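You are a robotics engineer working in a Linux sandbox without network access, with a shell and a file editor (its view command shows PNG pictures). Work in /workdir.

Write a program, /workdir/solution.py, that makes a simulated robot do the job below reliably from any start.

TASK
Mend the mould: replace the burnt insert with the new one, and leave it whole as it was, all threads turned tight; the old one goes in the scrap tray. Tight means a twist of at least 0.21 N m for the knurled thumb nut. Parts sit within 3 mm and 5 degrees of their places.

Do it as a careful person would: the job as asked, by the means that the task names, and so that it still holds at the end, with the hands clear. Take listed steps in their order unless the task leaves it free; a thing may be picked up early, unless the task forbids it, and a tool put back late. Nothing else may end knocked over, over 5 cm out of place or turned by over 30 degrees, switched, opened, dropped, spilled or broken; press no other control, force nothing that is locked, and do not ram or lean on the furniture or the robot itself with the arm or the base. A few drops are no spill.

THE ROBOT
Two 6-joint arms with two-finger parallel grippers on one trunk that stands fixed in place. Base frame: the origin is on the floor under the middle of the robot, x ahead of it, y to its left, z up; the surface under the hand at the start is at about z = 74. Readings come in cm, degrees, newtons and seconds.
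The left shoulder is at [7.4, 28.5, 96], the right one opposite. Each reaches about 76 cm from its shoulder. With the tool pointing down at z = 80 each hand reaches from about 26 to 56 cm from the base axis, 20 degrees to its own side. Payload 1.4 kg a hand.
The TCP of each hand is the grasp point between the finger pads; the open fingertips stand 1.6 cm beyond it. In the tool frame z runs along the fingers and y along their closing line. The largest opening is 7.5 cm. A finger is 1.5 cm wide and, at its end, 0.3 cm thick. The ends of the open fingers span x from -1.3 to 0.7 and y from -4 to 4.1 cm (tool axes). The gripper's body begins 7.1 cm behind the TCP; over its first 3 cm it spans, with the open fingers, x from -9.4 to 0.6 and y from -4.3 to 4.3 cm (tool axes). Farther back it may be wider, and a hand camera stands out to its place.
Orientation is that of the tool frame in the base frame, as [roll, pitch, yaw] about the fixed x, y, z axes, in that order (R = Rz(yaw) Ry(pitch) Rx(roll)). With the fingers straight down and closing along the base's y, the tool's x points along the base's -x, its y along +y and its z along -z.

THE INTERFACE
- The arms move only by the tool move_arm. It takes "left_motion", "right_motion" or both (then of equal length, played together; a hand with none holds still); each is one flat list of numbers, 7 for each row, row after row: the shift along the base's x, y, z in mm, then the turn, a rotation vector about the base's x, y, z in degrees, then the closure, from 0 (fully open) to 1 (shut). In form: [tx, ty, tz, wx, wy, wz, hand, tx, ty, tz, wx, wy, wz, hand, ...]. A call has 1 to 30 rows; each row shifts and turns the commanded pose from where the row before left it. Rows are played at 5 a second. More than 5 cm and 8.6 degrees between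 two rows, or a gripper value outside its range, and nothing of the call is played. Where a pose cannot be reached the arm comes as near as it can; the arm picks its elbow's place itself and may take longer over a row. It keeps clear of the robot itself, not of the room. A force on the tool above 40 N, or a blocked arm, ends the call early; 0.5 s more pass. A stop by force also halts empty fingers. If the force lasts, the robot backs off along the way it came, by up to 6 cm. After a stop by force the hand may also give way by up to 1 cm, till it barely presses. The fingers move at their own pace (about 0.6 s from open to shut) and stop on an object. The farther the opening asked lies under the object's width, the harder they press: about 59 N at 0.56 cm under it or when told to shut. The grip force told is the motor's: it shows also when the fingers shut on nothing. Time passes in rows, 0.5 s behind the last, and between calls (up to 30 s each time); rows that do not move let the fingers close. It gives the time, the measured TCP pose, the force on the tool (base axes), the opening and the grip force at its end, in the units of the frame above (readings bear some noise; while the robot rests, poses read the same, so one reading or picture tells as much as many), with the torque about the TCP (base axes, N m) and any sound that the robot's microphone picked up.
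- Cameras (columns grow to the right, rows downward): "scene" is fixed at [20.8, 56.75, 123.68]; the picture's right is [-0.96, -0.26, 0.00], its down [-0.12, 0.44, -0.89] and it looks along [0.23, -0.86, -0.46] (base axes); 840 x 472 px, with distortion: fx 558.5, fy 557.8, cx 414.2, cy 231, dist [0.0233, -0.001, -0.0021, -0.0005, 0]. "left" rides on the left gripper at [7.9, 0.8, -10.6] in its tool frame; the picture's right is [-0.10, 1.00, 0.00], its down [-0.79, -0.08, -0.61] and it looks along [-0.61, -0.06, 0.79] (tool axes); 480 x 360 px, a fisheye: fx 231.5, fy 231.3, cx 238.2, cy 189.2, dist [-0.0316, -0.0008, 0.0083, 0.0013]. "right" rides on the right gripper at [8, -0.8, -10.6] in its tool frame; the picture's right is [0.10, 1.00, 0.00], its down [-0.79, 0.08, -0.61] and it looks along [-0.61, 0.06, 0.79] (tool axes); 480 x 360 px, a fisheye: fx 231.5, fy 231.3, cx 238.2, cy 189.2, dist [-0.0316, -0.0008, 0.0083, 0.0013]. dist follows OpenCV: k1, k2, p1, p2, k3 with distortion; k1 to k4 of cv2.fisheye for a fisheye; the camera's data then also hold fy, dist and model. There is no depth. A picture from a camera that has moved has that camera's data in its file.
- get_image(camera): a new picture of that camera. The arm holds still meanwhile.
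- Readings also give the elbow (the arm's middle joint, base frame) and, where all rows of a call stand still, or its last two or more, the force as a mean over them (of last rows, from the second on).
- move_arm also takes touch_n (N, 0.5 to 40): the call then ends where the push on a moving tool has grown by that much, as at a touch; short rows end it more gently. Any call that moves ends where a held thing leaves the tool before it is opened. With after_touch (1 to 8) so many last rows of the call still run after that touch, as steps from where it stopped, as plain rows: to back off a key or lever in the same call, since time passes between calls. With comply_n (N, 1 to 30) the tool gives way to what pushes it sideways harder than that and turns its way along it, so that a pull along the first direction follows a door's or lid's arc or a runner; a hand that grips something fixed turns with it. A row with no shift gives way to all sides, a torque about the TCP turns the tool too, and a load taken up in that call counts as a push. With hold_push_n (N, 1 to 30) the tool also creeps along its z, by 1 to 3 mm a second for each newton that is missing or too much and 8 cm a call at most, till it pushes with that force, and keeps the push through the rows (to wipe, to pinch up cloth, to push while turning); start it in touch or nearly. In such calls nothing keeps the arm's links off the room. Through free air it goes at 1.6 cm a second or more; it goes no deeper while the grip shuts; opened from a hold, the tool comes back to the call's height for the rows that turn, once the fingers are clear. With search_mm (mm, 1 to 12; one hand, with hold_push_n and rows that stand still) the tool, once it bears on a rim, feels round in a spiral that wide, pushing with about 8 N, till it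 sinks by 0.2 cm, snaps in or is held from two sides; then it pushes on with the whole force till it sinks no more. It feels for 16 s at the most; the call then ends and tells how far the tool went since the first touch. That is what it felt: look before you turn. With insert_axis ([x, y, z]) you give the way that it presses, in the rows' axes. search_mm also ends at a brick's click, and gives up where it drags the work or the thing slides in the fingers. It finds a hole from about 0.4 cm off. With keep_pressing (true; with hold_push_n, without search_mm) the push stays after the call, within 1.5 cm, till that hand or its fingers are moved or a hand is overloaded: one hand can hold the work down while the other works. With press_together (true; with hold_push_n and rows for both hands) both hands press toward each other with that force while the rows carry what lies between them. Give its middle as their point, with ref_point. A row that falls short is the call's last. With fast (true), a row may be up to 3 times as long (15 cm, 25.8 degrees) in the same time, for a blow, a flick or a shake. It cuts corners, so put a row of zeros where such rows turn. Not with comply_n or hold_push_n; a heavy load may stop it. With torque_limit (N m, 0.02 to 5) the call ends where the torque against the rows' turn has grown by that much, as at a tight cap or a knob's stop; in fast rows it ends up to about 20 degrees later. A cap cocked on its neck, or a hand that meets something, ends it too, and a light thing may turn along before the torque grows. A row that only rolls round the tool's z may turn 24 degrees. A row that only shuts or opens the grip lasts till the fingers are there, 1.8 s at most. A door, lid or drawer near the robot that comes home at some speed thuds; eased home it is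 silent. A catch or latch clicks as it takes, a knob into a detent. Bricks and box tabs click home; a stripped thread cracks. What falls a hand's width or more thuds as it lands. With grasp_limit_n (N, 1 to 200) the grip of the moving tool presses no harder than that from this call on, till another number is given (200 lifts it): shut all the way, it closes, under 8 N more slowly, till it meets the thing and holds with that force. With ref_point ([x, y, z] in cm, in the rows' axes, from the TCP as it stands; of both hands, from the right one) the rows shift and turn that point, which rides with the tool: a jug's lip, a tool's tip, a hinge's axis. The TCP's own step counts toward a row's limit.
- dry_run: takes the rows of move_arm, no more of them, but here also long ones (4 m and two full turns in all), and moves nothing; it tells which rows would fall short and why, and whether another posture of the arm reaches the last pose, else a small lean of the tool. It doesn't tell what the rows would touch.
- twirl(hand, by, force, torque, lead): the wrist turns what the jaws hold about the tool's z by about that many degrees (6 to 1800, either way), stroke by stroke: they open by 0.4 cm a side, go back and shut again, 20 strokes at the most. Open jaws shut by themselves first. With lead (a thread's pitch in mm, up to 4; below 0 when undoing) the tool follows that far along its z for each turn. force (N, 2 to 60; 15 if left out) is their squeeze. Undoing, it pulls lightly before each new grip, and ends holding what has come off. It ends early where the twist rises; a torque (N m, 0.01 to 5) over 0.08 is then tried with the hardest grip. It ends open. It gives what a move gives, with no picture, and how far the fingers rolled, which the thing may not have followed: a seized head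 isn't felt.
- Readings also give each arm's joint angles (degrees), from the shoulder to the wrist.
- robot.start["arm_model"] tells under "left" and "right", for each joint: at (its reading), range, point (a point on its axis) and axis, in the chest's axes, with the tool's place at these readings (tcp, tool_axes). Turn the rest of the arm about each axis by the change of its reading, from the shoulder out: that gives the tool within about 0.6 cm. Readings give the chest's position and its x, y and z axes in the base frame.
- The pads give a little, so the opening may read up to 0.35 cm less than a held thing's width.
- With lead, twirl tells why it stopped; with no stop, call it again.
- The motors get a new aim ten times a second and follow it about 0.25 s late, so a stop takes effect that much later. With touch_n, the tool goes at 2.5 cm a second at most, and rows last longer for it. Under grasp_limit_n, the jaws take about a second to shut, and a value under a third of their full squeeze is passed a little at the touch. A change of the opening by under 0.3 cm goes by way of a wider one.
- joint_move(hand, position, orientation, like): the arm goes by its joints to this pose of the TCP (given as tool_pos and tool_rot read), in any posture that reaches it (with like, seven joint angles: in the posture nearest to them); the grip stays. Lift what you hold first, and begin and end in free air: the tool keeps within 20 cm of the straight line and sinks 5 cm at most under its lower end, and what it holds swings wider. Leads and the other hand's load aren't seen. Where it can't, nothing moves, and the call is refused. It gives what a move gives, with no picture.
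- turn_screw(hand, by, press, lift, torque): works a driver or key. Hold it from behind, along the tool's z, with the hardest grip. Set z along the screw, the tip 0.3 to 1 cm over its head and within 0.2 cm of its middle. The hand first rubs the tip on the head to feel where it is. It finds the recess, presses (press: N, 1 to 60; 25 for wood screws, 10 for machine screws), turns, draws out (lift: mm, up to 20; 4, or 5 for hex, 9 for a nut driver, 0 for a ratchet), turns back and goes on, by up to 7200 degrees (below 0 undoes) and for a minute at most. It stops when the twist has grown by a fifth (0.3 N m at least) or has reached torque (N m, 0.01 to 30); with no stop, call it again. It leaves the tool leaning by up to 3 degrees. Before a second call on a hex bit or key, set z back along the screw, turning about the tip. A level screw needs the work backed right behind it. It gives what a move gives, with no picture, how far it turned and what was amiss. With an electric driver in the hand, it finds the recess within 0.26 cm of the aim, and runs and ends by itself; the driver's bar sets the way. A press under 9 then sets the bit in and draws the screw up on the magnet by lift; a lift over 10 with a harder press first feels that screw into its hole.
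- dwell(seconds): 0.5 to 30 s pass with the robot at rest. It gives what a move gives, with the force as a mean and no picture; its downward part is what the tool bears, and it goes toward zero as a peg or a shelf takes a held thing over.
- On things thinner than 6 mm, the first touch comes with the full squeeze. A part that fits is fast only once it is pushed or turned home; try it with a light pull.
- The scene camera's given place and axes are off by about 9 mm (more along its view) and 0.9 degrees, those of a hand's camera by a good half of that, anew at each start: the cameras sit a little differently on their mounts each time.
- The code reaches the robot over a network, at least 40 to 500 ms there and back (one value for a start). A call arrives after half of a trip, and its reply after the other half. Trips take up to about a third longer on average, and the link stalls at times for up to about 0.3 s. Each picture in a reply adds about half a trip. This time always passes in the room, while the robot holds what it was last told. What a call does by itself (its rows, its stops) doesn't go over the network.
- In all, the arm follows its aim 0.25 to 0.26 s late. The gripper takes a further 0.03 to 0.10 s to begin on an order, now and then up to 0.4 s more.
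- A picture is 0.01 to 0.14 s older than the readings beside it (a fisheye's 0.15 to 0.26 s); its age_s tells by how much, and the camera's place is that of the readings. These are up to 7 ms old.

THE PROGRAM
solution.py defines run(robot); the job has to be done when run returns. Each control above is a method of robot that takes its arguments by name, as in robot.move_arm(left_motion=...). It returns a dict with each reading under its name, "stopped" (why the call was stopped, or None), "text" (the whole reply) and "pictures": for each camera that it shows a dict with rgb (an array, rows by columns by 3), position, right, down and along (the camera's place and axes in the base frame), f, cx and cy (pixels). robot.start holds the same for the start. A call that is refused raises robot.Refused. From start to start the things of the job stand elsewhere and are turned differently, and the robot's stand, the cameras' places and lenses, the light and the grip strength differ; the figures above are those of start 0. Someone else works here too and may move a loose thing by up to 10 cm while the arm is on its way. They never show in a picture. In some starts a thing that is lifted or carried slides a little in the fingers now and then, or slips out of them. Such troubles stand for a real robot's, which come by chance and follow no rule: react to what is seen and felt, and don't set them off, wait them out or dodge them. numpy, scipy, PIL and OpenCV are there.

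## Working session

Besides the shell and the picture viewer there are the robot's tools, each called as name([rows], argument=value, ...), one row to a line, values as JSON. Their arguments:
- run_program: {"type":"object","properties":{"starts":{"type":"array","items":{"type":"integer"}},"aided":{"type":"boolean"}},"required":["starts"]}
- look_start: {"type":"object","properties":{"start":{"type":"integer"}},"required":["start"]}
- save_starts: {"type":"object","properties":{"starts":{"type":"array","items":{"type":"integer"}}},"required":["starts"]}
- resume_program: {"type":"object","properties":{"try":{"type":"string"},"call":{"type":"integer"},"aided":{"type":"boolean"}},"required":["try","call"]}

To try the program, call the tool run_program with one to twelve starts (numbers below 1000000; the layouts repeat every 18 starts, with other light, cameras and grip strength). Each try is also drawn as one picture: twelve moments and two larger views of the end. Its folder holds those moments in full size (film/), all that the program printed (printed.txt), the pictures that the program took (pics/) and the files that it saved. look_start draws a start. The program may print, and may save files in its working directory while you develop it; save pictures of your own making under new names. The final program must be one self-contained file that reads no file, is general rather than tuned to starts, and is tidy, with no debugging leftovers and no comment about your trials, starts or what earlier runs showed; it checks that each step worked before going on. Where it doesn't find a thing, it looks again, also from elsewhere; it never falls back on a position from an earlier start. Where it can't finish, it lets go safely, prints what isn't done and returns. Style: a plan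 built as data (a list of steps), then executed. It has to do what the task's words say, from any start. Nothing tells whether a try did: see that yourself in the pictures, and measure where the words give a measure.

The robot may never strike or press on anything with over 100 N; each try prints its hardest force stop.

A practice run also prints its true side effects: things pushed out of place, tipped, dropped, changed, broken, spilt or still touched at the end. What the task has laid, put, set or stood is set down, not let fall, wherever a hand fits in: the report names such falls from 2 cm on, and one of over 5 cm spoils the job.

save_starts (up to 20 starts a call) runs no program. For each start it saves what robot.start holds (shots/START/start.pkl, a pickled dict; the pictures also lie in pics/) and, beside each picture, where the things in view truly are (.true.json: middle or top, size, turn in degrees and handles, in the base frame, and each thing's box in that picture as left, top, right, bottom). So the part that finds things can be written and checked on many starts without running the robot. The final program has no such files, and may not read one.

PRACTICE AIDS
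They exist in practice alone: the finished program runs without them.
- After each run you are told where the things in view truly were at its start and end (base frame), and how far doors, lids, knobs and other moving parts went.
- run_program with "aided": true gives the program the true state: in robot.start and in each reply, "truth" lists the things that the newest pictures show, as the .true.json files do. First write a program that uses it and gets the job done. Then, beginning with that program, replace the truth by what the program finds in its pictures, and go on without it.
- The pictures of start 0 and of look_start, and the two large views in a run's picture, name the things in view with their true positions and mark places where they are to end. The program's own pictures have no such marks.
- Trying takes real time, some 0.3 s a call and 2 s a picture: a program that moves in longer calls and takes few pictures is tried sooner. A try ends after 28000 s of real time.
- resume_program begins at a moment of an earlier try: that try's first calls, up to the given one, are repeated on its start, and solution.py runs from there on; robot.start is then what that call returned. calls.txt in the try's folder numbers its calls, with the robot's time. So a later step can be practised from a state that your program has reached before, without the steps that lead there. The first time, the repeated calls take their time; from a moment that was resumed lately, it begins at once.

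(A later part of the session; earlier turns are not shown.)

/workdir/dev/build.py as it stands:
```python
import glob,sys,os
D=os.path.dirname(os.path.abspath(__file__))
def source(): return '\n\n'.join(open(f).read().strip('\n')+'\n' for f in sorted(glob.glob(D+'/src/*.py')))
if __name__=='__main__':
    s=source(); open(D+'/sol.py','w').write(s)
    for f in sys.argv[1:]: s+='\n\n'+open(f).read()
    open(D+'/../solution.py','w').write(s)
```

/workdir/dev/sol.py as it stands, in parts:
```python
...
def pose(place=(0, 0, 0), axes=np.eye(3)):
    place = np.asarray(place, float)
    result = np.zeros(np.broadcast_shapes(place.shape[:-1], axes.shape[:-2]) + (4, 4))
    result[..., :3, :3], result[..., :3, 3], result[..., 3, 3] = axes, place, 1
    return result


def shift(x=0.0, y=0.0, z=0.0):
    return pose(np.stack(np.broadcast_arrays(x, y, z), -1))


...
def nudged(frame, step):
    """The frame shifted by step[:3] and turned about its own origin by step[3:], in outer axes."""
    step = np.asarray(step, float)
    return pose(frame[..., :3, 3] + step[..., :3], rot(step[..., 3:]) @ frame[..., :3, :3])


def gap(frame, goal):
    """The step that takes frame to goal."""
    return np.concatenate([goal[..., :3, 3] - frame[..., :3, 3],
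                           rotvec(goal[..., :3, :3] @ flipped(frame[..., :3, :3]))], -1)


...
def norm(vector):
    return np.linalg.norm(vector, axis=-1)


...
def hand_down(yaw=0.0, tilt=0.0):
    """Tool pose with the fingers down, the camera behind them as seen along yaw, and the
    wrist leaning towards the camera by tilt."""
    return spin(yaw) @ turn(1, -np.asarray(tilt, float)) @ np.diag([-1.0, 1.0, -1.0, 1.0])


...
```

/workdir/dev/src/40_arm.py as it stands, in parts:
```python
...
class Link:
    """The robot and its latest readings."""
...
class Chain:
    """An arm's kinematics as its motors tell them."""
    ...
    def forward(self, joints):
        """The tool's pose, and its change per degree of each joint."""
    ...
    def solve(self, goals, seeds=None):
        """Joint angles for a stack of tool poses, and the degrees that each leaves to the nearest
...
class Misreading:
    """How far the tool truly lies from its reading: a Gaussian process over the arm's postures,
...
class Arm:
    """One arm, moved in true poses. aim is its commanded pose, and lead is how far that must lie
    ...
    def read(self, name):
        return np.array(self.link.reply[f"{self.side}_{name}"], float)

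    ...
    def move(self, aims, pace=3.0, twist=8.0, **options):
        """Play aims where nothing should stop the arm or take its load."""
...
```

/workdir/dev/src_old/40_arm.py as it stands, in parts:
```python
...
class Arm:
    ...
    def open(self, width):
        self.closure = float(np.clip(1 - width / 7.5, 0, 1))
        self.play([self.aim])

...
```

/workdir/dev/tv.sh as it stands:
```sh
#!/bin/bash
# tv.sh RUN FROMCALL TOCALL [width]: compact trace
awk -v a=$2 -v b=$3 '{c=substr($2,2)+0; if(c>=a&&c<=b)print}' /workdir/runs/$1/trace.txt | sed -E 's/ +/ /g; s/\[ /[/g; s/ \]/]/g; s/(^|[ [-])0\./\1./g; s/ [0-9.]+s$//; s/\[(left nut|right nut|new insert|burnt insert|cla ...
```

```bash
cd /workdir/dev; ls ../runs | tail -8; grep -n STEP ../runs/010_start0/trace.txt; ./tv.sh 010_start0 294 400 210 | head -90
```

```text
008_start1
009_start0
009_start3
009_start7
010_start0
010_start15
010_start3
010_start7
1:   0.0 c0 STEP 0 find the mould, the new insert and the tray
17:  50.6 c37 STEP 1 take off the right nut
79: 215.4 c106 STEP 2 take off the left nut
138: 366.2 c169 STEP 3 lift off the clamp bar
153: 398.3 c187 STEP 4 put the burnt insert in the scrap tray
170: 432.6 c206 STEP 5 fit the new insert
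217: 546.4 c258 STEP 6 put the clamp bar back
243: 616.5 c294 STEP 7 screw the left nut tight
c294 look r [48.1 -17.19 84.3] yaw 90 tilt 8 .84/253 [.04 -. -.05 .01 -.19 -.03]
c294 measure_rise -> [.03 -.02 .02 . .33 -.04] clamp bar:0.79/76 [T [47.5, -17.1, 80.3] yaw -90.0 tilt 0 est-true [.03 -.03 .02] lean .3]
c294 STEP 7 screw the left nut tight
c294 swing_for -> right tilt 10 -68..132
c294 route -> left nut right cost 4.6 direct True from [32.61 -6.5 76.23] yaw 132 tilt 10 to [47.55 -4.3 82.1] yaw 132 tilt 10
c294 approach left nut
c297 look r [33.37 -6.47 80.8] yaw 132 tilt 9 None [. . . . . .]
c297 locate -> True left nut:0.97/59 [T [32.5, -6.4, 75.0] yaw -50.0 tilt 0 est-true [-.06 .39 -.19] lean .3]
c300 settle -> miss [-.01 -.01 -.05 -.07 .32 -.02] lead [.07 .57 .58 .23 -.42 .02]
c301 look r [32.51 -6.22 79.27] yaw 132 tilt 10 None [. . . . . .]
c301 locate -> True left nut:0.85/52 [T [32.5, -6.4, 75.0] yaw -50.0 tilt 0 est-true [-.07 .18 -.07] lean .2]
c302 settle -> miss [.04 -.08 -.02 -.13 . .04] lead [.1 .5 .56 .13 -.42 .06]
c303 look r [32.46 -6.36 79.37] yaw 132 tilt 10 None [. . . . . .]
c303 locate -> True left nut:0.95/58 [T [32.5, -6.4, 75.0] yaw -50.0 tilt 0 est-true [-.09 .2 -.07] lean .2]
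c304 approach -> miss [-.07 -. -.09 -.08 -.09 .14]
c305 clasp -> w 2.78 48.0N [T [32.6, -6.4, 75.1] yaw -51.0 tilt 0 est-true [-.19 .2 -.17] lean .2]
c307 look r [32.41 -6.44 78.44] yaw 132 tilt 10 None [. . . . . .] hold True [-.03 .05 .16 -.06 -1.65 .01] [T [32.5, -6.5, 77.2] yaw -51.0 tilt 0 est-true [-.22 .26 -.13] lean 1.7]
c307 lift -> True [T [32.5, -6.5, 77.2] yaw -51.0 tilt 0 est-true [-.22 .26 -.13] lean 1.7]
c310 look r [47.26 -3.59 85.46] yaw -67 tilt 10 .83/234 [-.07 .08 .01 -.07 .13 -.02] hold True [-.02 .01 .03 -.09 -.36 .01] [T [47.5, -3.9, 84.2] yaw 110.0 tilt 1 est-true [.11 -.09 -.13] lean 2.5]
c312 look r [47.35 -4.57 85.34] yaw 31 tilt 11 .84/223 [.07 -.18 .03 -.05 -.14 -.28] hold True [-.01 -. .02 -.09 .15 .01] [T [47.7, -4.6, 84.1] yaw -151.0 tilt 1 est-true [.08 .15 -.18] lean 2.5]
c312 seat left nut
c314 look r [47.7 -4.45 83.93] yaw 132 tilt 8 .85/209 [.05 -.13 .02 -.2 -.11 -.16] hold True [-.06 .02 .05 -.12 -.71 .02] [T [47.7, -4.5, 82.6] yaw -51.0 tilt 1 est-true [-.16 .17 -.14] lean 1.1]
c317 settle -> miss [.09 -.05 -.03 .03 . -.09] lead [.14 .41 .63 -.11 -.79 -.02]
c318 look r [47.49 -4.08 83.29] yaw 132 tilt 7 .84/199 [-.05 .17 .06 .1 -.03 .09] hold True [.07 -.02 -.11 .05 .11 -.01] [T [47.5, -4.1, 82.0] yaw -51.0 tilt 2 est-true [-.07 .08 -.08] lean .1]
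c319 settle -> miss [-.03 .06 .01 .04 .07 -.1] lead [.12 .47 .64 -.08 -.74 -.1]
c320 look r [47.57 -4.33 83.07] yaw 132 tilt 7 .82/194 [-.02 -.01 -.02 -.05 .01 .12] hold True [-. -. -. -.08 -.25 .01] [T [47.6, -4.4, 81.8] yaw -51.0 tilt 2 est-true [-.08 .12 -.1] lean .2]
c322 lower -> (0.3, 6, 4) .14 off [.25 .02 .14 .29 -.54 -.08] F [.8 .9 1.1]
c323 look r [47.76 -4.23 82.44] yaw 132 tilt 7 .82/183 [-.02 .01 .05 .05 .1 -.09] hold True [.05 -.01 -.06 -.1 .48 .01] [T [47.8, -4.3, 81.2] yaw -51.0 tilt 3 est-true [-.05 .09 -.08] lean .7]
c324 lower -> (0.45, 20, 7) .19 off [.26 -.03 .19 .21 -.54 -.] F [-4.2 -2.6 2.]
c325 lower -> (0.7, 28, 8) .21 off [.42 .13 .21 .4 -.89 .23] F [-3.8 -1.9 1.4]
c329 settle -> miss [.06 . .09 .17 -.16 -.03] lead [.08 .45 .71 .25 -.79 -.2]
c330 look r [47.49 -4.24 82.91] yaw 132 tilt 8 .82/193 [.03 -.01 -.05 -.05 -.15 .09] hold True [-.05 .01 .06 -.07 -.3 .01] [T [47.5, -4.3, 81.6] yaw -51.0 tilt 2 est-true [-.07 .12 -.07] lean .3]
c332 lower -> (0.3, 6, 4) .09 off [.18 .06 .09 .61 -.6 -.26] F [-4.2 -2.8 .6]
c333 look r [47.68 -4.17 82.44] yaw 132 tilt 7 .81/181 [-.03 .05 .09 . -.11 -.03] hold True [.03 -.01 -.04 .11 -.01 -.01] [T [47.7, -4.2, 81.2] yaw -51.0 tilt 3 est-true [-.02 .07 -.1] lean 1.0]
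c334 lower -> (0.45, 20, 7) .26 off [.27 .25 .26 .76 -.71 -.09] F [.1 .1 2.2]
c335 lower -> (0.7, 28, 8) .32 off [.35 .19 .32 .69 -.78 -.19] F [2.9 1. 2.8]
c338 settle -> miss [-.03 .05 -.01 .03 -.31 -.12] lead [. .56 .74 .09 -.93 -.09]
c339 look r [47.61 -4.4 82.99] yaw 132 tilt 8 .82/194 [.05 -.12 -.09 -.09 .07 -.02] hold True [-.01 . .01 -.06 .07 .01] [T [47.6, -4.5, 81.7] yaw -51.0 tilt 2 est-true [-.04 .14 -.06] lean .4]
c342 settle -> miss [.14 .25 .33 .34 -.52 -.04] lead [.15 .5 .89 .24 -1.06 -.22]
c343 look r [47.34 -4.4 82.76] yaw 132 tilt 8 .82/188 [-.05 .1 .02 .06 .02 .02] hold True [-.01 .01 .01 -.08 -.14 .01] [T [47.4, -4.5, 81.5] yaw -51.0 tilt 2 est-true [-.12 .15 -.1] lean .7]
c345 settle -> miss [-.05 -.06 -.15 -.21 .11 .1] lead [.06 .35 .72 -.05 -.94 .]
c346 look r [47.6 -4.24 83.21] yaw 132 tilt 8 .84/201 [.01 -.05 -.03 .02 .05 -.05] hold True [.01 .01 -.01 -.02 .19 .] [T [47.6, -4.3, 81.9] yaw -51.0 tilt 2 est-true [-.04 .1 -.05] lean .2]
c348 lower -> (0.3, 6, 4) .16 off [.14 .05 .16 .26 -.66 -.02] F [-.7 -.5 2.3]
c349 look r [47.7 -4.23 82.44] yaw 132 tilt 7 .82/183 [.04 -.02 .04 .04 .04 -.02] hold True [.04 -.02 -.04 .29 .31 -.04] [T [47.7, -4.3, 81.2] yaw -51.0 tilt 2 est-true [.01 .1 -.07] lean 1.1]
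c350 lower -> (0.45, 20, 7) .22 off [.25 .04 .22 .35 -.83 -.13] F [-1.2 -1.1 .2]
c351 lower -> (0.7, 28, 8) .26 off [.46 .02 .26 .41 -1.04 .04] F [1.2 1.3 1.3]
c355 settle -> miss [-.05 -.08 -. -.04 .2 .12] lead [.07 .58 .93 .47 -.88 .07]
c356 look r [47.6 -4.21 83.01] yaw 132 tilt 8 .82/192 [.03 -.06 -.03 -.11 -.1 -.03] hold True [-.04 .01 .04 -.06 -.33 .01] [T [47.6, -4.3, 81.7] yaw -51.0 tilt 2 est-true [-.04 .14 -.04] lean .1]
c358 lower -> (0.3, 6, 4) .21 off [.28 .22 .21 .8 -.62 -.09] F [-1.9 -.9 -1.7]
c359 lower -> (0.45, 20, 7) .16 off [.32 .31 .16 .93 -.89 .06] F [.5 .1 1.9]
c360 look r [47.79 -3.96 82.45] yaw 132 tilt 8 .83/187 [-.04 .02 .06 .09 .05 .06] hold True [.03 . -.03 -.19 .21 .03] [T [47.8, -4.0, 81.2] yaw -51.0 tilt 2 est-true [-.01 .09 -.07] lean 1.1]
c361 lower -> (0.7, 28, 8) .28 off [.35 .2 .28 .8 -.76 .22] F [.7 .5 2.7]
c362 TROUBLE the left nut does not go into its place
c362 recover 
c362 set_down left nut [32. -6. 74.] yaw 132 tilt -0
c364 look r [32.28 -5.96 81.55] yaw 132 tilt 8 None [. . . . . .] hold True [.09 .01 -.01 -.1 3.96 .02] [T [32.3, -5.9, 80.3] yaw -51.0 tilt 2 est-true [-.05 .09 -.08] lean 3.7]
c366 lower -> (0.1, 3) 1.22 off [.08 .13 1.22 .42 -.65 .13] F [. . -.9]
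c367 TROUBLE something is in the way under the left nut
c367 set_down left nut [32. -6. 74.] yaw 132 tilt -0
c369 look r [32.39 -6.01 81.49] yaw 133 tilt 12 None [. . . . . .] hold True [.01 -. -. .13 .33 -.03] [T [32.4, -6.0, 80.3] yaw -51.0 tilt 2 est-true [-.09 .2 -.12] lean 1.0]
c371 lower -> (0.1, 3) 1.33 off [.16 .08 1.33 .29 -.4 .12] F [.5 -.2 .]
c372 TROUBLE something is in the way under the left nut
c372 set_down left nut [32. -6. 74.] yaw 132 tilt -0
c374 look r [32.46 -6.09 81.43] yaw 133 tilt 12 None [. . . . . .] hold True [-.13 . .09 -.08 -3.63 .01] [T [32.4, -6.0, 80.2] yaw -50.0 tilt 2 est-true [-.07 .18 -.15] lean 3.6]
c376 lower -> (0.1, 3) 1.29 off [.15 .17 1.29 1. -.13 .15] F [-.6 -.3 -1.3]
c377 TROUBLE something is in the way under the left nut
c377 swing_for -> right tilt 10 -68..132
c377 route -> left nut right cost 5.2 direct True from [32.44 -6.11 81.25] yaw 133 tilt 14 to [47.55 -4.3 82.1] yaw 132 tilt 10
c377 approach left nut
c380 look r [32.49 -6.08 84.41] yaw 133 tilt 13 None [. . . . . .] hold False [. . . . . .] [T [32.2, -6.3, 75.0] yaw -51.0 tilt 0 est-true [.12 .5 8.04] lean 4.8]
c380 locate -> True left nut:0.98/60 [T [32.2, -6.3, 75.0] yaw -51.0 tilt 0 est-true [.05 .07 -.07] lean .4]
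c380 TROUBLE the left nut has been moved
c380 recover 
c380 set_down left nut [32. -6. 74.] yaw 133 tilt -0
c382 look r [32.6 -6.12 81.6] yaw 133 tilt 9 None [. . . . . .] hold False [. . . . . .] [T [32.2, -6.3, 75.0] yaw -51.0 tilt 0 est-true [.32 .4 5.2] lean 1.0]
c382 TROUBLE the place for the left nut is taken
c382 set_down left nut [26. -12. 74.] yaw 133 tilt -0
c384 look r [26.63 -11.93 81.66] yaw 133 tilt 9 None [. . . . . .] hold False [. . . . . .] [T [32.2, -6.3, 75.0] yaw -51.0 tilt 0 est-true [-5.69 -5.37 5.26] lean .8]
c386 lower -> (0.1, 3) 1.33 off [.29 .15 1.33 .59 -.46 .24] F [-.3 -1.2 .3]
c387 TROUBLE something is in the way under the left nut
c387 set_down left nut [26. -12. 74.] yaw 133 tilt -0
c389 look r [26.5 -11.96 81.6] yaw 133 tilt 9 None [. . . . . .] hold False [. . . . . .] [T [32.2, -6.3, 75.0] yaw -51.0 tilt 0 est-true [-5.83 -5.4 5.2] lean 1.0]
c391 lower -> (0.1, 3) 1.50 off [.28 .29 1.5 .73 -.61 -.03] F [.2 .4 .6]
c392 TROUBLE something is in the way under the left nut
c392 swing_for -> right tilt 10 -68..132
c392 route -> left nut right cost 4.7 direct True from [26.48 -11.98 81.42] yaw 133 tilt 10 to [47.55 -4.3 82.1] yaw 132 tilt 10
c392 approach left nut
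c395 look r [26.61 -12.08 84.73] yaw 133 tilt 10 None [. . . . . .] hold False [. . . . . .] [T [32.2, -6.3, 75.0] yaw -51.0 tilt 0 est-true [-5.75 -5.5 8.34] lean 1.6]
c395 locate -> True left nut:0.00/0 left nut:0.97/59 [T [32.2, -6.3, 75.0] yaw -51.0 tilt 0 est-true [.11 .17 -.16] lean .1]
c395 TROUBLE the left nut has been moved
```

```bash
cd /workdir/dev; cat > sag.py <<'EOF'
import build,pickle,sys
exec(build.source())
np.set_printoptions(precision=2,suppress=True,linewidth=200)
def rd(r,s): return pose(r[s+'_tool_pos'],Rotation.from_euler('xyz',r[s+'_tool_rot'],degrees=True).as_matrix())
def load(run,side):
    start,log=pickle.load(open(f'../runs/{run}/log.pkl','rb'))
    ch=Chain(start,side); aim=rd(start,side); seg=0; out=[]
    for n,(c,k,r) in enumerate(log):
        if c!='move_arm' or side+'_motion' not in k: continue
        rows=np.array(k[side+'_motion']).reshape(-1,7)
        for x in rows: aim=nudged(aim,np.r_[x[:3]/10,x[3:6]])
        if r['stopped'] or 'out of reach' in r['text']: aim=rd(r,side); seg+=1; continue
        t=rows[-4:]
        dith=len(rows)>=4 and (norm(t[:,:2])<4).all() and (norm(t[:,:2])>.1).all() and (np.abs(t[:,2])<.01).all()
        out.append(dict(n=n+1,q=np.array(r[side+'_joint angles'])[ch.used],aim=aim,read=rd(r,side),seg=seg,dith=dith,w=r[side+'_width'],gf=r[side+'_grip_force'],F=np.r_[r[side+'_contact_force'],r[side+'_wrist_torque']],rows=rows))
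    return ch,out,start
if __name__=='__main__':
    for run in sys.argv[1:]:
        ch,out,start=load(run,'right')
        print(run,len(out),sum(o['dith'] for o in out),out[-1]['seg'])
        for o in out:
            if o['dith'] and o['gf']<3 and o['read'][2,3]>78.5 and o['w']>3.9:
                qa=ch.solve(o['aim'][None],o['q'][None].copy())[0][0]; qr=ch.solve(o['read'][None],o['q'][None].copy())[0][0]
                if o['rows'].shape[0]==11: print(o['n'],o['seg'],o['q'].round(0),gap(o['read'],o['aim']),'dq',qa-qr)
EOF
python3 sag.py 010_start0 010_start3 | cut -c1-200 | head -70
```

```text
010_start0 373 165 0
49 0 [-2. 37. 86. 59. 98. 98.] [-0.02 -0.12  0.13 -0.    0.17 -0.03] dq [-0.16  0.01 -0.33  0.47  0.01 -0.13]
50 0 [-2. 37. 85. 59. 98. 98.] [-0.21  0.02  0.04  0.01  0.41  0.03] dq [ 0.02 -0.11  0.09  0.42  0.   -0.02]
51 0 [-2. 37. 86. 60. 98. 98.] [ 0.06  0.03  0.21 -0.03 -0.28  0.22] dq [ 0.05 -0.29 -0.03  0.02  0.03 -0.17]
53 0 [-2. 37. 85. 60. 98. 98.] [-0.14  0.03 -0.03  0.08  0.28  0.07] dq [ 0.01 -0.03  0.11  0.19 -0.07 -0.06]
54 0 [-2. 37. 86. 59. 98. 98.] [ 0.06 -0.07  0.29  0.12 -0.17  0.11] dq [-0.14 -0.23 -0.31  0.34 -0.11 -0.26]
55 0 [-2. 37. 85. 60. 98. 98.] [-0.07 -0.03  0.03  0.14 -0.05 -0.14] dq [-0.1  -0.23  0.31 -0.12 -0.14  0.04]
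117 0 [30. 55. 55. 72. 98. 99.] [ 0.13  0.04  0.14  0.43  0.25 -0.21] dq [-0.21  0.37 -0.97  0.59 -0.49 -0.01]
118 0 [30. 55. 54. 73. 98. 99.] [ 0.32  0.08  0.38  0.64 -0.02 -0.25] dq [-0.3   0.43 -1.63  0.84 -0.54 -0.07]
119 0 [30. 56. 53. 73. 97. 99.] [ 0.26  0.16  0.43  0.61 -0.08 -0.12] dq [-0.16  0.35 -1.58  0.85 -0.49 -0.05]
191 0 [18. 35. 92. 45. 91. 17.] [ 0.    0.34  0.44 -0.35 -0.04 -0.23] dq [ 0.58 -0.12 -0.9   1.09  0.46  0.75]
192 0 [18. 36. 91. 45. 91. 17.] [-0.06  0.34  0.31 -0.23  0.28 -0.08] dq [ 0.53  0.12 -0.94  1.17  0.22  0.59]
210 0 [-20.  29. 108.  36.  93.  34.] [ 0.14  0.34  0.56 -0.34  0.18 -0.15] dq [ 0.74 -0.6  -0.58  1.28  0.48  0.84]
211 0 [-20.  29. 107.  37.  93.  35.] [ 0.14  0.43  0.42 -0.37  0.31 -0.09] dq [ 0.91 -0.39 -0.53  1.13  0.57  0.94]
213 0 [-19.  29. 107.  37.  93.  34.] [ 0.13  0.39  0.4  -0.33  0.19 -0.01] dq [ 0.8  -0.41 -0.43  0.96  0.46  0.76]
229 0 [-19.  29. 108.  42.  80. -79.] [ 0.08  0.55  0.39 -0.3  -0.21  0.1 ] dq [ 0.98 -0.92  0.43  0.04  0.23  0.89]
230 0 [-19.  28. 109.  42.  80. -79.] [ 0.16  0.52  0.48 -0.22 -0.47  0.01] dq [ 0.9  -1.04  0.35  0.02  0.08  0.9 ]
232 0 [-19.  28. 109.  41.  80. -78.] [ 0.03  0.54  0.3  -0.3  -0.2  -0.12] dq [ 0.94 -0.87  0.59 -0.19  0.26  1.06]
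233 0 [-19.  28. 109.  41.  80. -78.] [ 0.09  0.51  0.42 -0.41 -0.12 -0.25] dq [ 0.99 -0.87  0.27  0.13  0.4   1.25]
235 0 [-18.  28. 108.  42.  80. -79.] [ 0.09  0.37  0.49 -0.66 -0.48 -0.03] dq [ 0.84 -1.2   0.59 -0.21  0.5   0.87]
236 0 [-19.  28. 109.  42.  80. -79.] [ 0.07  0.35  0.35 -0.72 -0.27  0.11] dq [ 0.85 -0.89  0.5  -0.21  0.62  0.73]
298 0 [ 43.  29. 110.  40.  79. -88.] [ 0.23  0.47  0.56  0.23 -0.86 -0.08] dq [ 0.5  -0.43 -0.82  0.36  0.43  0.58]
299 0 [ 43.  30. 110.  39.  78. -89.] [ 0.01  0.61  0.58  0.32 -0.57  0.08] dq [ 0.78 -0.51 -0.79  0.51  0.16  0.71]
300 0 [ 43.  30. 110.  39.  78. -88.] [ 0.07  0.57  0.56  0.22 -0.36  0.02] dq [ 0.63 -0.31 -1.08  0.84  0.09  0.62]
302 0 [ 43.  30. 110.  39.  77. -89.] [ 0.11  0.49  0.55  0.11 -0.42  0.06] dq [ 0.56 -0.3  -1.05  0.86  0.21  0.51]
443 0 [ 40.  28. 113.  30.  94.  40.] [-0.01  0.46  0.66 -0.54  0.34 -0.15] dq [ 0.64  0.12 -2.08  2.63  0.31  0.75]
444 0 [ 40.  29. 111.  32.  94.  40.] [ 0.03  0.5   0.64 -0.37  0.1   0.04] dq [ 0.68  0.01 -1.84  2.19  0.3   0.61]
010_start3 353 139 6
49 0 [ -1.  53.  58.  74. 100.  99.] [-0.14 -0.11 -0.07 -0.16  0.18 -0.15] dq [-0.08 -0.16  0.47 -0.11  0.16  0.08]
50 0 [ -1.  52.  59.  73. 100. 100.] [-0.06 -0.29  0.03 -0.14  0.01 -0.22] dq [-0.31 -0.18  0.25 -0.07  0.15 -0.08]
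51 0 [ -1.  52.  59.  73. 100. 100.] [ 0.03 -0.14  0.17 -0.08 -0.22  0.02] dq [-0.14 -0.27  0.08 -0.06  0.09 -0.16]
112 0 [ 34.  61.  45.  63. 117.  62.] [-0.13 -0.19  0.13  0.19  0.14  0.11] dq [-0.18 -0.94  1.52 -0.7  -0.28 -0.28]
113 0 [ 34.  60.  46.  62. 117.  62.] [-0.17 -0.17  0.05  0.23  0.26 -0.13] dq [-0.15 -0.76  1.27 -0.39 -0.33  0.05]
213 0 [16. 49. 68. 58. 93. 16.] [ 0.06 -0.25  0.15  0.2  -0.12 -0.13] dq [-0.37 -0.32  0.2  -0.07 -0.17 -0.23]
214 0 [16. 49. 68. 58. 93. 16.] [-0.11 -0.21  0.02  0.4   0.36  0.13] dq [-0.38 -0.19  0.32  0.08 -0.53 -0.46]
215 0 [16. 50. 68. 58. 93. 16.] [-0.03 -0.12  0.17  0.77 -0.06  0.22] dq [-0.37 -0.57  0.63 -0.35 -0.76 -0.53]
217 0 [16. 49. 68. 58. 92. 16.] [ 0.07 -0.1   0.16  0.75  0.01 -0.09] dq [-0.4  -0.22  0.04 -0.02 -0.75 -0.25]
218 0 [16. 49. 68. 58. 92. 16.] [-0.02 -0.08  0.08  0.73  0.12  0.27] dq [-0.35 -0.24  0.27 -0.13 -0.77 -0.54]
257 0 [-10.  40.  90.  49.  83. -53.] [-0.01 -0.    0.09  0.29  0.09  0.35] dq [-0.09  0.01 -0.26  0.44 -0.28 -0.44]
312 0 [ 36.  52.  71.  35.  71. -39.] [-0.15 -0.18 -0.21 -0.13  0.26  0.31] dq [-0.1  -0.05  0.51 -0.05 -0.2  -0.38]
313 0 [ 36.  54.  71.  34.  70. -39.] [-0.12 -0.01  0.2   0.3   0.28  0.36] dq [-0.08 -0.31  0.14  0.31 -0.54 -0.29]
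314 0 [ 36.  53.  71.  34.  70. -39.] [-0.13 -0.03  0.03  0.07  0.35  0.42] dq [-0.05 -0.01 -0.07  0.45 -0.42 -0.37]
346 1 [ 24.  64.  43.  64.  62. -67.] [-0.01 -0.25  0.02 -0.3   0.05  0.03] dq [-0.17 -0.1   0.12  0.27  0.22 -0.23]
414 3 [ 24.  60.  45.  63.  63. -62.] [ 0.05  0.05  0.15  0.01  0.16 -0.52] dq [ 0.01  0.21 -0.73  0.39  0.03  0.6 ]
415 3 [ 24.  61.  46.  63.  63. -61.] [ 0.23  0.07  0.57  0.1  -0.33 -0.26] dq [-0.01  0.12 -1.49  0.9   0.09  0.27]
416 3 [ 24.  61.  44.  64.  63. -61.] [-0.07 -0.04 -0.06 -0.19  0.28 -0.32] dq [ 0.02  0.08 -0.07  0.16  0.13  0.36]
418 3 [ 24.  60.  46.  63.  63. -61.] [-0.13 -0.02 -0.1  -0.37  0.34 -0.41] dq [0.12 0.02 0.14 0.07 0.3  0.54]
419 3 [ 24.  60.  46.  62.  63. -61.] [ 0.01 -0.17  0.06 -0.46  0.2  -0.64] dq [-0.06  0.03 -0.28  0.35  0.45  0.56]
420 3 [ 24.  60.  46.  63.  64. -61.] [-0.01 -0.12 -0.05 -0.37  0.1  -0.44] dq [-0.02 -0.03  0.11 -0.02  0.37  0.39]
438 3 [ 24.  60.  45.  63.  64. -61.] [-0.06 -0.09 -0.06  0.03  0.25 -0.53] dq [-0.1  -0.24  0.61 -0.37 -0.04  0.5 ]
453 3 [ 24.  60.  46.  63.  64. -61.] [-0.01 -0.15  0.05  0.02  0.12 -0.39] dq [-0.16 -0.3   0.46 -0.18 -0.01  0.27]
471 3 [ 24.  60.  45.  63.  63. -61.] [ 0.05 -0.16  0.03  0.12  0.04 -0.56] dq [-0.21 -0.34  0.62 -0.46 -0.05  0.41]
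473 3 [ 24.  60.  45.  63.  63. -61.] [-0.12 -0.02 -0.09  0.1   0.12 -0.33] dq [-0.   -0.51  1.21 -0.79 -0.07  0.39]
474 3 [ 24.  60.  46.  62.  63. -61.] [-0.06 -0.03  0.05  0.09  0.08 -0.13] dq [-0.04 -0.26  0.41 -0.17 -0.1   0.12]
480 4 [ 24.  62.  51.  57.  64. -62.] [ 0.18 -0.04  0.09  0.42 -0.1  -0.43] dq [-0.22 -0.07 -0.   -0.33 -0.29  0.3 ]
493 4 [ 24.  61.  44.  64.  63. -62.] [ 0.01  0.02  0.06  0.3   0.03 -0.57] dq [-0.07 -0.42  0.72 -0.66 -0.19  0.61]
494 4 [ 24.  60.  45.  64.  63. -61.] [-0.1  -0.01 -0.3   0.26  0.43 -0.51] dq [-0.09 -0.13  0.97 -0.8  -0.32  0.55]
495 4 [ 24.  60.  45.  63.  63. -61.] [-0.11 -0.03 -0.31  0.16  0.48 -0.71] dq [-0.08 -0.13  0.98 -0.81 -0.21  0.77]
```

```bash
cd /workdir/dev; cat > x9.py <<'EOF'
import pickle
def pat(rows,per,r=0,z=0,cone=0,yaw=0,power=1):
    a=np.arange(rows+1)*2*np.pi/per; s=np.linspace(1,0,rows+1)**power
    c,n=np.cos(a),np.sin(a)
    return s[:,None]*np.c_[r*c,r*n,z*c,-cone*n,cone*c,yaw*c]
PATS=dict(A=pat(10,4,.45),B=pat(10,4,.3,0,1.5,1.2),C=pat(10,4,0,0,2,1.5),D=pat(10,4,.45,.3,1,1),E=pat(10,4,.3,0,-1.5,1.2),F=pat(16,4,.3,.2,1.5,1.2),G=pat(8,2,.0,.0,0,0),H=pat(6,4,.3,.2,1.5,1.2),I=pat(12,3,.4,.3,2,2))
def run(robot):
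    link=Link(robot); arm=Arm(link,'right'); rng=np.random.default_rng(int(robot.start['right_tool_pos'][0]*100)); out=[]
    arm.move(arm.aims(shift(40,-22,96)@hand_down(20,10)))
    for rep in range(8):
        yaw=[20,90,20,-40][rep%4]
        for name,p in PATS.items():
            goal=shift(*(np.array([43,-22,93])+rng.uniform(-1.5,1.5,3)))@hand_down(yaw+rng.uniform(-4,4),10+rng.uniform(-2,2))
            aim=arm.aims(goal)[0]
            if name=='G':
                q=arm.chain.solve(aim[None])[0][0]; s=np.linspace(1,0,11)*np.cos(np.arange(11)*np.pi/2+np.pi/4)*1.41
                aims=arm.chain.forward(q+s[:,None]*np.array([.8,.8,-1.0,1.3,-1.3,1.3]))[0]; aims[-1]=aim
            else: aims=nudged(aim,p)
            arm.move(aims,1.5)
            out.append((name,gap(arm.reading,arm.aim),arm.joints,np.r_[arm.read('contact_force'),arm.read('wrist_torque')]))
    pickle.dump(out,open('dither.pkl','wb'))
EOF
python3 build.py x9.py
```

```text
(no output)
```

run_program(starts=[0,3,7], aided=true)

```text
start 0: the program ran to its end; ended at 233 s after 73 calls; force stops 0; side effects: none; picture: runs/011_start0/film.png
truly, at the start (base frame, cm): insert middle [44.4, -9.5, 78.0], turned -90.0 degrees; insert middle [39.8, -40.1, 76.0], turned 35.0 degrees; insert middle [44.4, -24.5, 78.0], turned -90.0 degrees; insert middle [50.6, -9.5, 78.0], turned 90.0 degrees; insert middle [50.6, -17.0, 78.0], turned 90.0 degrees; insert middle [50.6, -24.5, 78.0], turned 90.0 degrees; clamp bar middle [47.5, -17.0, 80.3], turned -90.0 degrees; knurled thumb nut middle [47.5, -4.2, 80.1], turned -90.0 degrees; knurled thumb nut middle [47.5, -29.8, 80.1], turned -90.0 degrees; burnt insert middle [44.4, -17.0, 78.0], turned -90.0 degrees; mould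 scrap top [39.9, 7.4, 74.4], turned -72.0 degrees; jaw pad middle [25.5, 8.0, 75.7], turned -87.0 degrees; scrap tray middle [39.9, 7.4, 75.5], turned -72.0 degrees
truly, at the end (base frame, cm): insert middle [44.4, -9.5, 78.0], turned -90.0 degrees; insert middle [39.8, -40.1, 76.0], turned 35.0 degrees; insert middle [44.4, -24.5, 78.0], turned -90.0 degrees; insert middle [50.6, -9.5, 78.0], turned 90.0 degrees; insert middle [50.6, -17.0, 78.0], turned 90.0 degrees; insert middle [50.6, -24.5, 78.0], turned 90.0 degrees; clamp bar middle [47.5, -17.0, 80.3], turned -90.0 degrees; knurled thumb nut middle [47.5, -4.2, 80.1], turned -90.0 degrees; knurled thumb nut middle [47.5, -29.8, 80.1], turned -90.0 degrees; burnt insert middle [44.4, -17.0, 78.0], turned -90.0 degrees; mould scrap top [39.9, 7.4, 74.4], turned -72.0 degrees; jaw pad middle [25.5, 8.0, 75.7], turned -87.0 degrees; scrap tray middle [39.9, 7.4, 75.5], turned -72.0 degrees; leaflet middle [70.6, -13.6, 87.3], turned -94.0 degrees

start 3: the program ran to its end; ended at 251 s after 73 calls; force stops 0; side effects: none; picture: runs/011_start3/film.png
truly, at the start (base frame, cm): insert middle [49.4, -9.5, 78.0], turned -90.0 degrees; insert middle [45.7, -37.7, 76.0], turned -46.0 degrees; insert middle [49.4, -24.5, 78.0], turned -90.0 degrees; insert middle [55.6, -9.5, 78.0], turned 90.0 degrees; insert middle [55.6, -17.0, 78.0], turned 90.0 degrees; insert middle [55.6, -24.5, 78.0], turned 90.0 degrees; clamp bar middle [52.5, -17.0, 80.3], turned -90.0 degrees; knurled thumb nut middle [52.5, -4.2, 80.1], turned -90.0 degrees; knurled thumb nut middle [52.5, -29.8, 80.1], turned -90.0 degrees; burnt insert middle [49.4, -17.0, 78.0], turned -90.0 degrees; mould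 scrap top [60.6, 10.9, 74.4], turned -86.0 degrees; jaw pad middle [30.5, 8.0, 75.7], turned -87.0 degrees; scrap tray middle [60.6, 10.9, 75.5], turned -86.0 degrees
truly, at the end (base frame, cm): insert middle [49.4, -9.5, 78.0], turned -90.0 degrees; insert middle [45.7, -37.7, 76.0], turned -46.0 degrees; insert middle [49.4, -24.5, 78.0], turned -90.0 degrees; insert middle [55.6, -9.5, 78.0], turned 90.0 degrees; insert middle [55.6, -17.0, 78.0], turned 90.0 degrees; insert middle [55.6, -24.5, 78.0], turned 90.0 degrees; clamp bar middle [52.5, -17.0, 80.3], turned -90.0 degrees; knurled thumb nut middle [52.5, -4.2, 80.1], turned -90.0 degrees; knurled thumb nut middle [52.5, -29.8, 80.1], turned -90.0 degrees; burnt insert middle [49.4, -17.0, 78.0], turned -90.0 degrees; mould scrap top [60.6, 10.9, 74.4], turned -86.0 degrees; jaw pad middle [30.5, 8.0, 75.7], turned -87.0 degrees; leaflet middle [77.6, -23.3, 87.3], turned -98.0 degrees; scrap tray middle [60.6, 10.9, 75.5], turned -86.0 degrees

start 7: the program ran to its end; ended at 240 s after 73 calls; force stops 0; side effects: none; picture: runs/011_start7/film.png
truly, at the start (base frame, cm): insert middle [44.4, 5.5, 78.0], turned -90.0 degrees; insert middle [32.6, 7.8, 76.0], turned 75.0 degrees; insert middle [44.4, -9.5, 78.0], turned -90.0 degrees; insert middle [50.6, 5.5, 78.0], turned 90.0 degrees; insert middle [50.6, -2.0, 78.0], turned 90.0 degrees; insert middle [50.6, -9.5, 78.0], turned 90.0 degrees; clamp bar middle [47.5, -2.0, 80.3], turned -90.0 degrees; knurled thumb nut middle [47.5, 10.8, 80.1], turned -90.0 degrees; knurled thumb nut middle [47.5, -14.8, 80.1], turned -90.0 degrees; burnt insert middle [44.4, -2.0, 78.0], turned -90.0 degrees; mould scrap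 top [39.4, 27.9, 74.4], turned -117.0 degrees; jaw pad middle [25.5, 23.0, 75.7], turned -87.0 degrees; scrap tray middle [39.4, 27.9, 75.5], turned -117.0 degrees
truly, at the end (base frame, cm): insert middle [44.4, 5.5, 78.0], turned -90.0 degrees; insert middle [32.6, 7.8, 76.0], turned 75.0 degrees; insert middle [44.4, -9.5, 78.0], turned -90.0 degrees; insert middle [50.6, 5.5, 78.0], turned 90.0 degrees; insert middle [50.6, -2.0, 78.0], turned 90.0 degrees; insert middle [50.6, -9.5, 78.0], turned 90.0 degrees; clamp bar middle [47.5, -2.0, 80.3], turned -90.0 degrees; knurled thumb nut middle [47.5, 10.8, 80.1], turned -90.0 degrees; knurled thumb nut middle [47.5, -14.8, 80.1], turned -90.0 degrees; burnt insert middle [44.4, -2.0, 78.0], turned -90.0 degrees; mould scrap top [39.4, 27.9, 74.4], turned -117.0 degrees; jaw pad middle [25.5, 23.0, 75.7], turned -87.0 degrees; leaflet middle [74.1, -11.8, 87.3], turned -102.0 degrees; scrap tray middle [39.4, 27.9, 75.5], turned -117.0 degrees; black-tipped post strap middle [45.3, -55.5, 75.9], turned 0.0 degrees; pasted negative plate middle [45.3, -63.5, 81.6], turned 0.0 degrees
```

```bash
cd /workdir/dev; python3 - <<'EOF'
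import pickle,numpy as np,collections
np.set_printoptions(precision=3,suppress=True,linewidth=200)
res=collections.defaultdict(list); F=collections.defaultdict(list)
for s in (0,3,7):
    o=pickle.load(open(f'../runs/011_start{s}/dither.pkl','rb'))
    G=np.array([x[1] for x in o])
    print(s,np.array([G[i:i+9].mean(0) for i in range(0,72,18)]))
    for i,x in enumerate(o):
        k=i//9*9; res[x[0]].append(x[1]-G[k:k+9].mean(0)); F[x[0]].append(x[3])
for k,v in res.items(): v=np.array(v); print(k,'mean',v.mean(0),'sd',v.std(0),'F sd',np.std(F[k],0))
EOF
```

```text
0 [[-0.027 -0.038  0.013 -0.009 -0.039  0.028]
 [-0.117  0.028  0.075 -0.066 -0.106  0.114]
 [-0.226  0.089  0.103 -0.03   0.008  0.158]
 [-0.281  0.094  0.144 -0.029 -0.178  0.143]]
3 [[-0.012 -0.019  0.042  0.014 -0.104 -0.112]
 [-0.046 -0.086 -0.016 -0.04  -0.049 -0.068]
 [-0.141 -0.016 -0.006  0.026 -0.22  -0.158]
 [-0.15  -0.168 -0.064 -0.12  -0.144 -0.092]]
7 [[ 0.02  -0.019  0.072  0.129 -0.124 -0.065]
 [-0.097 -0.104  0.216  0.052 -0.207  0.023]
 [-0.168 -0.105  0.17   0.012 -0.132  0.096]
 [-0.145 -0.14   0.239 -0.007 -0.353  0.261]]
A mean [ 0.016  0.019  0.03  -0.018  0.02   0.006] sd [0.049 0.079 0.086 0.204 0.167 0.109] F sd [0.579 0.478 0.528 0.022 0.02  0.019]
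B mean [-0.012 -0.008 -0.038 -0.051  0.042 -0.086] sd [0.055 0.057 0.106 0.102 0.173 0.108] F sd [1.169 0.676 0.535 0.021 0.026 0.02 ]
C mean [ 0.026 -0.013  0.006 -0.013 -0.074 -0.044] sd [0.053 0.048 0.083 0.124 0.109 0.091] F sd [1.024 0.466 0.497 0.018 0.021 0.021]
D mean [-0.013  0.008  0.026  0.025  0.001 -0.041] sd [0.074 0.051 0.115 0.112 0.147 0.092] F sd [1.231 0.557 0.485 0.025 0.025 0.021]
E mean [0.011 0.022 0.035 0.025 0.006 0.038] sd [0.052 0.043 0.064 0.099 0.124 0.1  ] F sd [1.161 0.557 0.484 0.02  0.021 0.026]
F mean [ 0.012  0.002  0.008 -0.011 -0.014  0.083] sd [0.044 0.042 0.084 0.1   0.134 0.063] F sd [1.273 0.445 0.852 0.02  0.026 0.027]
G mean [ 0.015 -0.023 -0.018  0.045 -0.006  0.016] sd [0.042 0.057 0.074 0.099 0.088 0.118] F sd [1.197 0.61  0.646 0.023 0.02  0.023]
H mean [-0.049 -0.014 -0.116 -0.087  0.107 -0.019] sd [0.074 0.049 0.098 0.103 0.145 0.111] F sd [1.276 0.59  0.642 0.025 0.024 0.019]
I mean [-0.005  0.007  0.067  0.086 -0.081  0.048] sd [0.06  0.046 0.111 0.1   0.107 0.093] F sd [0.805 0.42  0.489 0.021 0.023 0.022]
```

```bash
cd /workdir/dev; cat > /tmp/dr.py <<'EOF'
import sys; sys.path.insert(0,'/workdir/dev')
from sag import *
for run in ('010_start0','010_start15'):
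  start,log=pickle.load(open(f'../runs/{run}/log.pkl','rb'))
  for dec in (None,(1,1),(2,2),(1,2),(0,0)):
    aim=rd(start,'right'); res=[]
    for n,(c,k,r) in enumerate(log[:445]):
        if c!='move_arm' or 'right_motion' not in k: continue
        rows=np.array(k['right_motion']).reshape(-1,7)
        for x in rows:
            a,b=(x[:3],x[3:6]) if dec is None else (x[:3].round(dec[0]),x[3:6].round(dec[1]))
            aim=nudged(aim,np.r_[a/10,b])
        if r['stopped'] or 'out of reach' in r['text']: break
        if len(rows)==11 and r['right_grip_force']<3 and (norm(rows[-4:,:2])<4).all(): res.append(np.r_[n,gap(rd(r,'right'),aim)])
    res=np.array(res); print(run,dec,res[[1,len(res)//3,len(res)//2,-2]].round(2).tolist())
print(log[60][2]['text'])
EOF
python3 /tmp/dr.py; head -c 1500 ../runs/011_start0/calls.txt
```

```text
010_start0 None [[49.0, -0.21, 0.02, 0.04, 0.01, 0.41, 0.03], [173.0, 0.2, 0.34, 0.57, -0.36, -0.97, -0.34], [212.0, 0.13, 0.39, 0.4, -0.33, 0.19, -0.01], [442.0, -0.01, 0.46, 0.66, -0.54, 0.34, -0.15]]
010_start0 (1, 1) [[49.0, -0.18, -0.03, -0.01, -0.11, 0.54, -0.54], [173.0, 0.19, -0.0, 0.22, 2.25, 3.08, -2.18], [212.0, 0.12, -0.13, 0.05, -0.26, -3.37, -2.62], [442.0, 0.04, 0.01, 0.06, 2.8, -1.24, -2.83]]
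010_start0 (2, 2) [[49.0, -0.22, 0.02, 0.03, 0.01, 0.4, 0.05], [173.0, 0.16, 0.36, 0.57, -0.16, -0.73, -0.15], [212.0, 0.09, 0.4, 0.39, -0.37, -0.23, 0.15], [442.0, -0.07, 0.45, 0.62, -0.23, 0.05, -0.26]]
010_start0 (1, 2) [[49.0, -0.18, -0.03, -0.01, 0.01, 0.4, 0.05], [173.0, 0.19, -0.0, 0.22, -0.16, -0.73, -0.15], [212.0, 0.12, -0.13, 0.05, -0.37, -0.23, 0.15], [442.0, 0.04, 0.01, 0.06, -0.23, 0.05, -0.26]]
010_start0 (0, 0) [[49.0, 0.13, -0.67, -0.61, -1.79, 2.9, -7.27], [173.0, 0.49, -2.15, -1.16, -18.07, -14.68, -40.82], [212.0, -0.24, -1.86, -1.39, 5.54, 21.94, -33.71], [442.0, -2.84, 1.49, -1.89, -16.73, 19.48, -27.3]]
010_start15 None [[49.0, -0.01, -0.06, 0.12, -0.21, -0.14, 0.0], [187.0, -0.06, -0.25, 0.17, -0.14, -0.08, -0.33], [226.0, -0.2, -0.14, 0.06, 0.18, 0.19, -0.26], [423.0, 0.03, 0.17, 0.28, 0.16, -0.27, 0.39]]
010_start15 (1, 1) [[49.0, 0.0, -0.08, 0.14, -0.77, -0.31, -0.72], [187.0, 0.02, -0.12, 0.0, -1.91, 0.65, 0.1], [226.0, -0.13, -0.07, -0.09, -1.77, -0.24, -0.68], [423.0, 0.02, 0.02, -0.0, -0.55, -2.76, 0.11]]
010_start15 (2, 2) [[49.0, -0.0, -0.06, 0.12, -0.21, -0.18, -0.03], [187.0, -0.07, -0.27, 0.16, 0.01, -0.09, -0.28], [226.0, -0.21, -0.15, 0.04, 0.27, 0.28, -0.2], [423.0, 0.02, 0.15, 0.26, 0.17, -0.07, 0.18]]
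010_start15 (1, 2) [[49.0, 0.0, -0.08, 0.14, -0.21, -0.18, -0.03], [187.0, 0.02, -0.12, 0.0, 0.01, -0.09, -0.28], [226.0, -0.13, -0.07, -0.09, 0.27, 0.28, -0.2], [423.0, 0.02, 0.02, -0.0, 0.17, -0.07, 0.18]]
010_start15 (0, 0) [[49.0, 0.03, -0.91, 0.25, 2.39, 6.51, -7.93], [187.0, -0.63, -0.45, 0.08, -17.32, 3.55, -0.37], [226.0, -1.12, -0.46, -0.08, -13.05, -6.29, -6.15], [423.0, -6.37, 5.42, -4.26, -7.53, -21.97, 4.87]]
time_s: 109.0
left_tool_pos: [27.48, 33.23, 97.61]
left_tool_rot: [179.0, 1.5, 179.0]
left_contact_force: [0.6, -0.3, 0.5]
left_wrist_torque: [0.0, -0.01, 0.0]
left_width: 7.51
left_grip_force: 0.1
left_joint angles: [-6.5, -4.0, 0.0, 109.1, 73.3, 90.8, -7.5]
left_elbow: [6.23, 29.95, 122.13]
right_tool_pos: [47.59, -24.24, 81.6]
right_tool_rot: [176.2, 9.6, 87.8]
right_contact_force: [0.1, 0.9, 0.6]
right_wrist_torque: [0.01, -0.03, 0.01]
right_width: 3.87
right_grip_force: 0.1
right_joint angles: [6.0, 36.5, 0.0, 93.4, 47.7, 100.0, 97.7]
right_elbow: [23.73, -28.16, 117.39]
right joints allow a turn about the tool's z of: [10.0, -220.0]
chest position: [0.01, -0.01, 96.01]
chest axes: [[1.0, 0.0, 0.0], [0.0, 1.0, 0.0], [0.0, 0.0, 1.0]]
1 1.4 s move_arm
2 4.8 s move_arm
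3 7.8 s move_arm
4 10.8 s move_arm
5 13.8 s move_arm
6 16.8 s move_arm
7 21.2 s move_arm
8 24.6 s move_arm
9 26.6 s move_arm
10 29.9 s move_arm
11 34.1 s move_arm
12 36.9 s move_arm
13 39.9 s move_arm
14 42.9 s move_arm
15 45.9 s move_arm
16 50.2 s move_arm
17 53.4 s move_arm
18 55.6 s move_arm
19 58.8 s move_arm
20 63.2 s move_arm
21 66.4 s move_arm
22 69.4 s move_arm
23 72.6 s move_arm
24 75.6 s move_arm
25 79.8 s move_arm
26 83.2 s move_arm
27 85.4 s move_arm
28 88.6 s move_arm
29 92.8 s move_arm
30 95.8 s move_arm
31 98.6 s move_arm
32 101.4 s move_arm
33 104.4 s move_arm
34 108.4 s move_arm
35 111.6 s move_arm
36 113.7 s move_arm
37 117.0 s move_arm
38 121.2 s move_arm
39 124.1 s move_arm
40 127.1 s move_arm
41 129.9 s move_arm
42 132.7 s move_arm
43 136.9 s move_arm
44 140.3 s move_arm
45 142.5 s move_arm
46 146.1 s move_arm
47 150.7 s move_arm
48 153.6 s move_arm
49 156.6 s move_arm
50 159.6 s move_arm
51 162.6 s move_arm
52 166.6 s move_arm
53 169.7 s move_arm
54 171.7 s move_arm
55 175.1 s move_arm
56 179.5 s move_arm
57 182.5 s move_arm
58 185.3 s move_arm
59 188.1 s move_arm
60 191.1 s move_arm
61 195.3 s move_arm
62 198.5 s move_arm
63 200.8 s move_arm
64 204.2 s move_arm
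65 208.6 s move_arm
66 211.6 s move_arm
67 214.6 s move_arm
68 217.8 s move_arm
69 220.6 s move_arm
70 225.0 s move_arm
71 228.0 s move_arm
72 230.2 s move_arm
73 233.4 s move_arm
```

```bash
cd /workdir/dev
sed -i 's|for x in rows: aim=nudged(aim,np.r_\[x\[:3\]/10,x\[3:6\]\])|for x in rows: aim=nudged(aim,np.r_[x[:3].round(1)/10,x[3:6].round(2)])|' sag.py
cat > /tmp/d2.py <<'EOF'
import sys; sys.path.insert(0,'/workdir/dev')
from sag import *
import collections
np.set_printoptions(precision=3)
src=open('/workdir/dev/x9.py').read(); exec(src[:src.index('def run')])
res=collections.defaultdict(list); rq=collections.defaultdict(list)
for s in (0,3,7):
    o=pickle.load(open(f'../runs/011_start{s}/dither.pkl','rb'))
    ch,out,start=load(f'010_start{s}','right')
    # replay the rounding
    aim=rd(start,'right'); true=aim.copy(); rng=np.random.default_rng(int(start['right_tool_pos'][0]*100))
    class L: pass
    link=L(); link.robot=L(); link.robot.start=dict(start); link.reply=start
    arm=Arm.__new__(Arm); arm.link=link; arm.side='right'; arm.chain=ch; arm.misreading=Misreading(ch); arm.aim=aim; arm.lead=np.zeros(6); arm.opening=7.5; arm.load=None
    def call(c,**k):
        global true
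        for x in np.array(k['right_motion']).reshape(-1,7): true=nudged(true,np.r_[x[:3].round(1)/10,x[3:6].round(2)])
        return dict(stopped=None,text='')
    link.call=call
    arm.move(arm.aims(shift(40,-22,96)@hand_down(20,10))); i=0
    for rep in range(8):
        yaw=[20,90,20,-40][rep%4]
        for name,p in PATS.items():
            goal=shift(*(np.array([43,-22,93])+rng.uniform(-1.5,1.5,3)))@hand_down(yaw+rng.uniform(-4,4),10+rng.uniform(-2,2))
            aim=arm.aims(goal)[0]
            if name=='G':
                q=arm.chain.solve(aim[None])[0][0]; s_=np.linspace(1,0,11)*np.cos(np.arange(11)*np.pi/2+np.pi/4)*1.41
                aims=arm.chain.forward(q+s_[:,None]*np.array([.8,.8,-1.0,1.3,-1.3,1.3]))[0]; aims[-1]=aim
            else: aims=nudged(aim,p)
            arm.move(aims,1.5)
            e=o[i][1]+gap(arm.aim,true); res[name].append(e); rq[name].append(np.linalg.solve(ch.forward(o[i][2])[1],e)); i+=1
for k,v in res.items(): v=np.array(v); print(k,'mean',v.mean(0),'sd',v.std(0),'q sd',np.std(rq[k],0))
EOF
python3 /tmp/d2.py
```

```text
A mean [ 0.007  0.     0.069 -0.01  -0.067 -0.017] sd [0.055 0.085 0.085 0.234 0.194 0.11 ] q sd [0.064 0.144 0.231 0.188 0.238 0.111]
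B mean [-0.021 -0.025  0.    -0.039 -0.031 -0.112] sd [0.062 0.063 0.119 0.098 0.185 0.135] q sd [0.098 0.159 0.235 0.164 0.093 0.14 ]
C mean [ 0.017 -0.03   0.045 -0.001 -0.14  -0.076] sd [0.053 0.048 0.082 0.129 0.127 0.074] q sd [0.068 0.131 0.235 0.187 0.127 0.084]
D mean [-0.023 -0.008  0.064  0.04  -0.057 -0.081] sd [0.078 0.052 0.133 0.109 0.178 0.099] q sd [0.096 0.14  0.275 0.151 0.098 0.086]
E mean [ 0.002  0.005  0.075  0.04  -0.067 -0.009] sd [0.06  0.046 0.068 0.096 0.142 0.107] q sd [0.089 0.087 0.157 0.146 0.105 0.113]
F mean [ 0.004 -0.016  0.049  0.004 -0.079  0.031] sd [0.043 0.044 0.087 0.128 0.157 0.083] q sd [0.075 0.136 0.169 0.137 0.122 0.075]
G mean [ 0.009 -0.038  0.02   0.055 -0.07  -0.037] sd [0.04  0.053 0.081 0.11  0.095 0.143] q sd [0.111 0.105 0.219 0.194 0.112 0.144]
H mean [-0.056 -0.028 -0.077 -0.075  0.044 -0.071] sd [0.082 0.054 0.106 0.107 0.16  0.122] q sd [0.102 0.14  0.293 0.182 0.116 0.134]
I mean [ 0.028 -0.005  0.094  0.095 -0.155 -0.004] sd [0.058 0.056 0.114 0.1   0.117 0.113] q sd [0.094 0.138 0.252 0.208 0.099 0.139]
```

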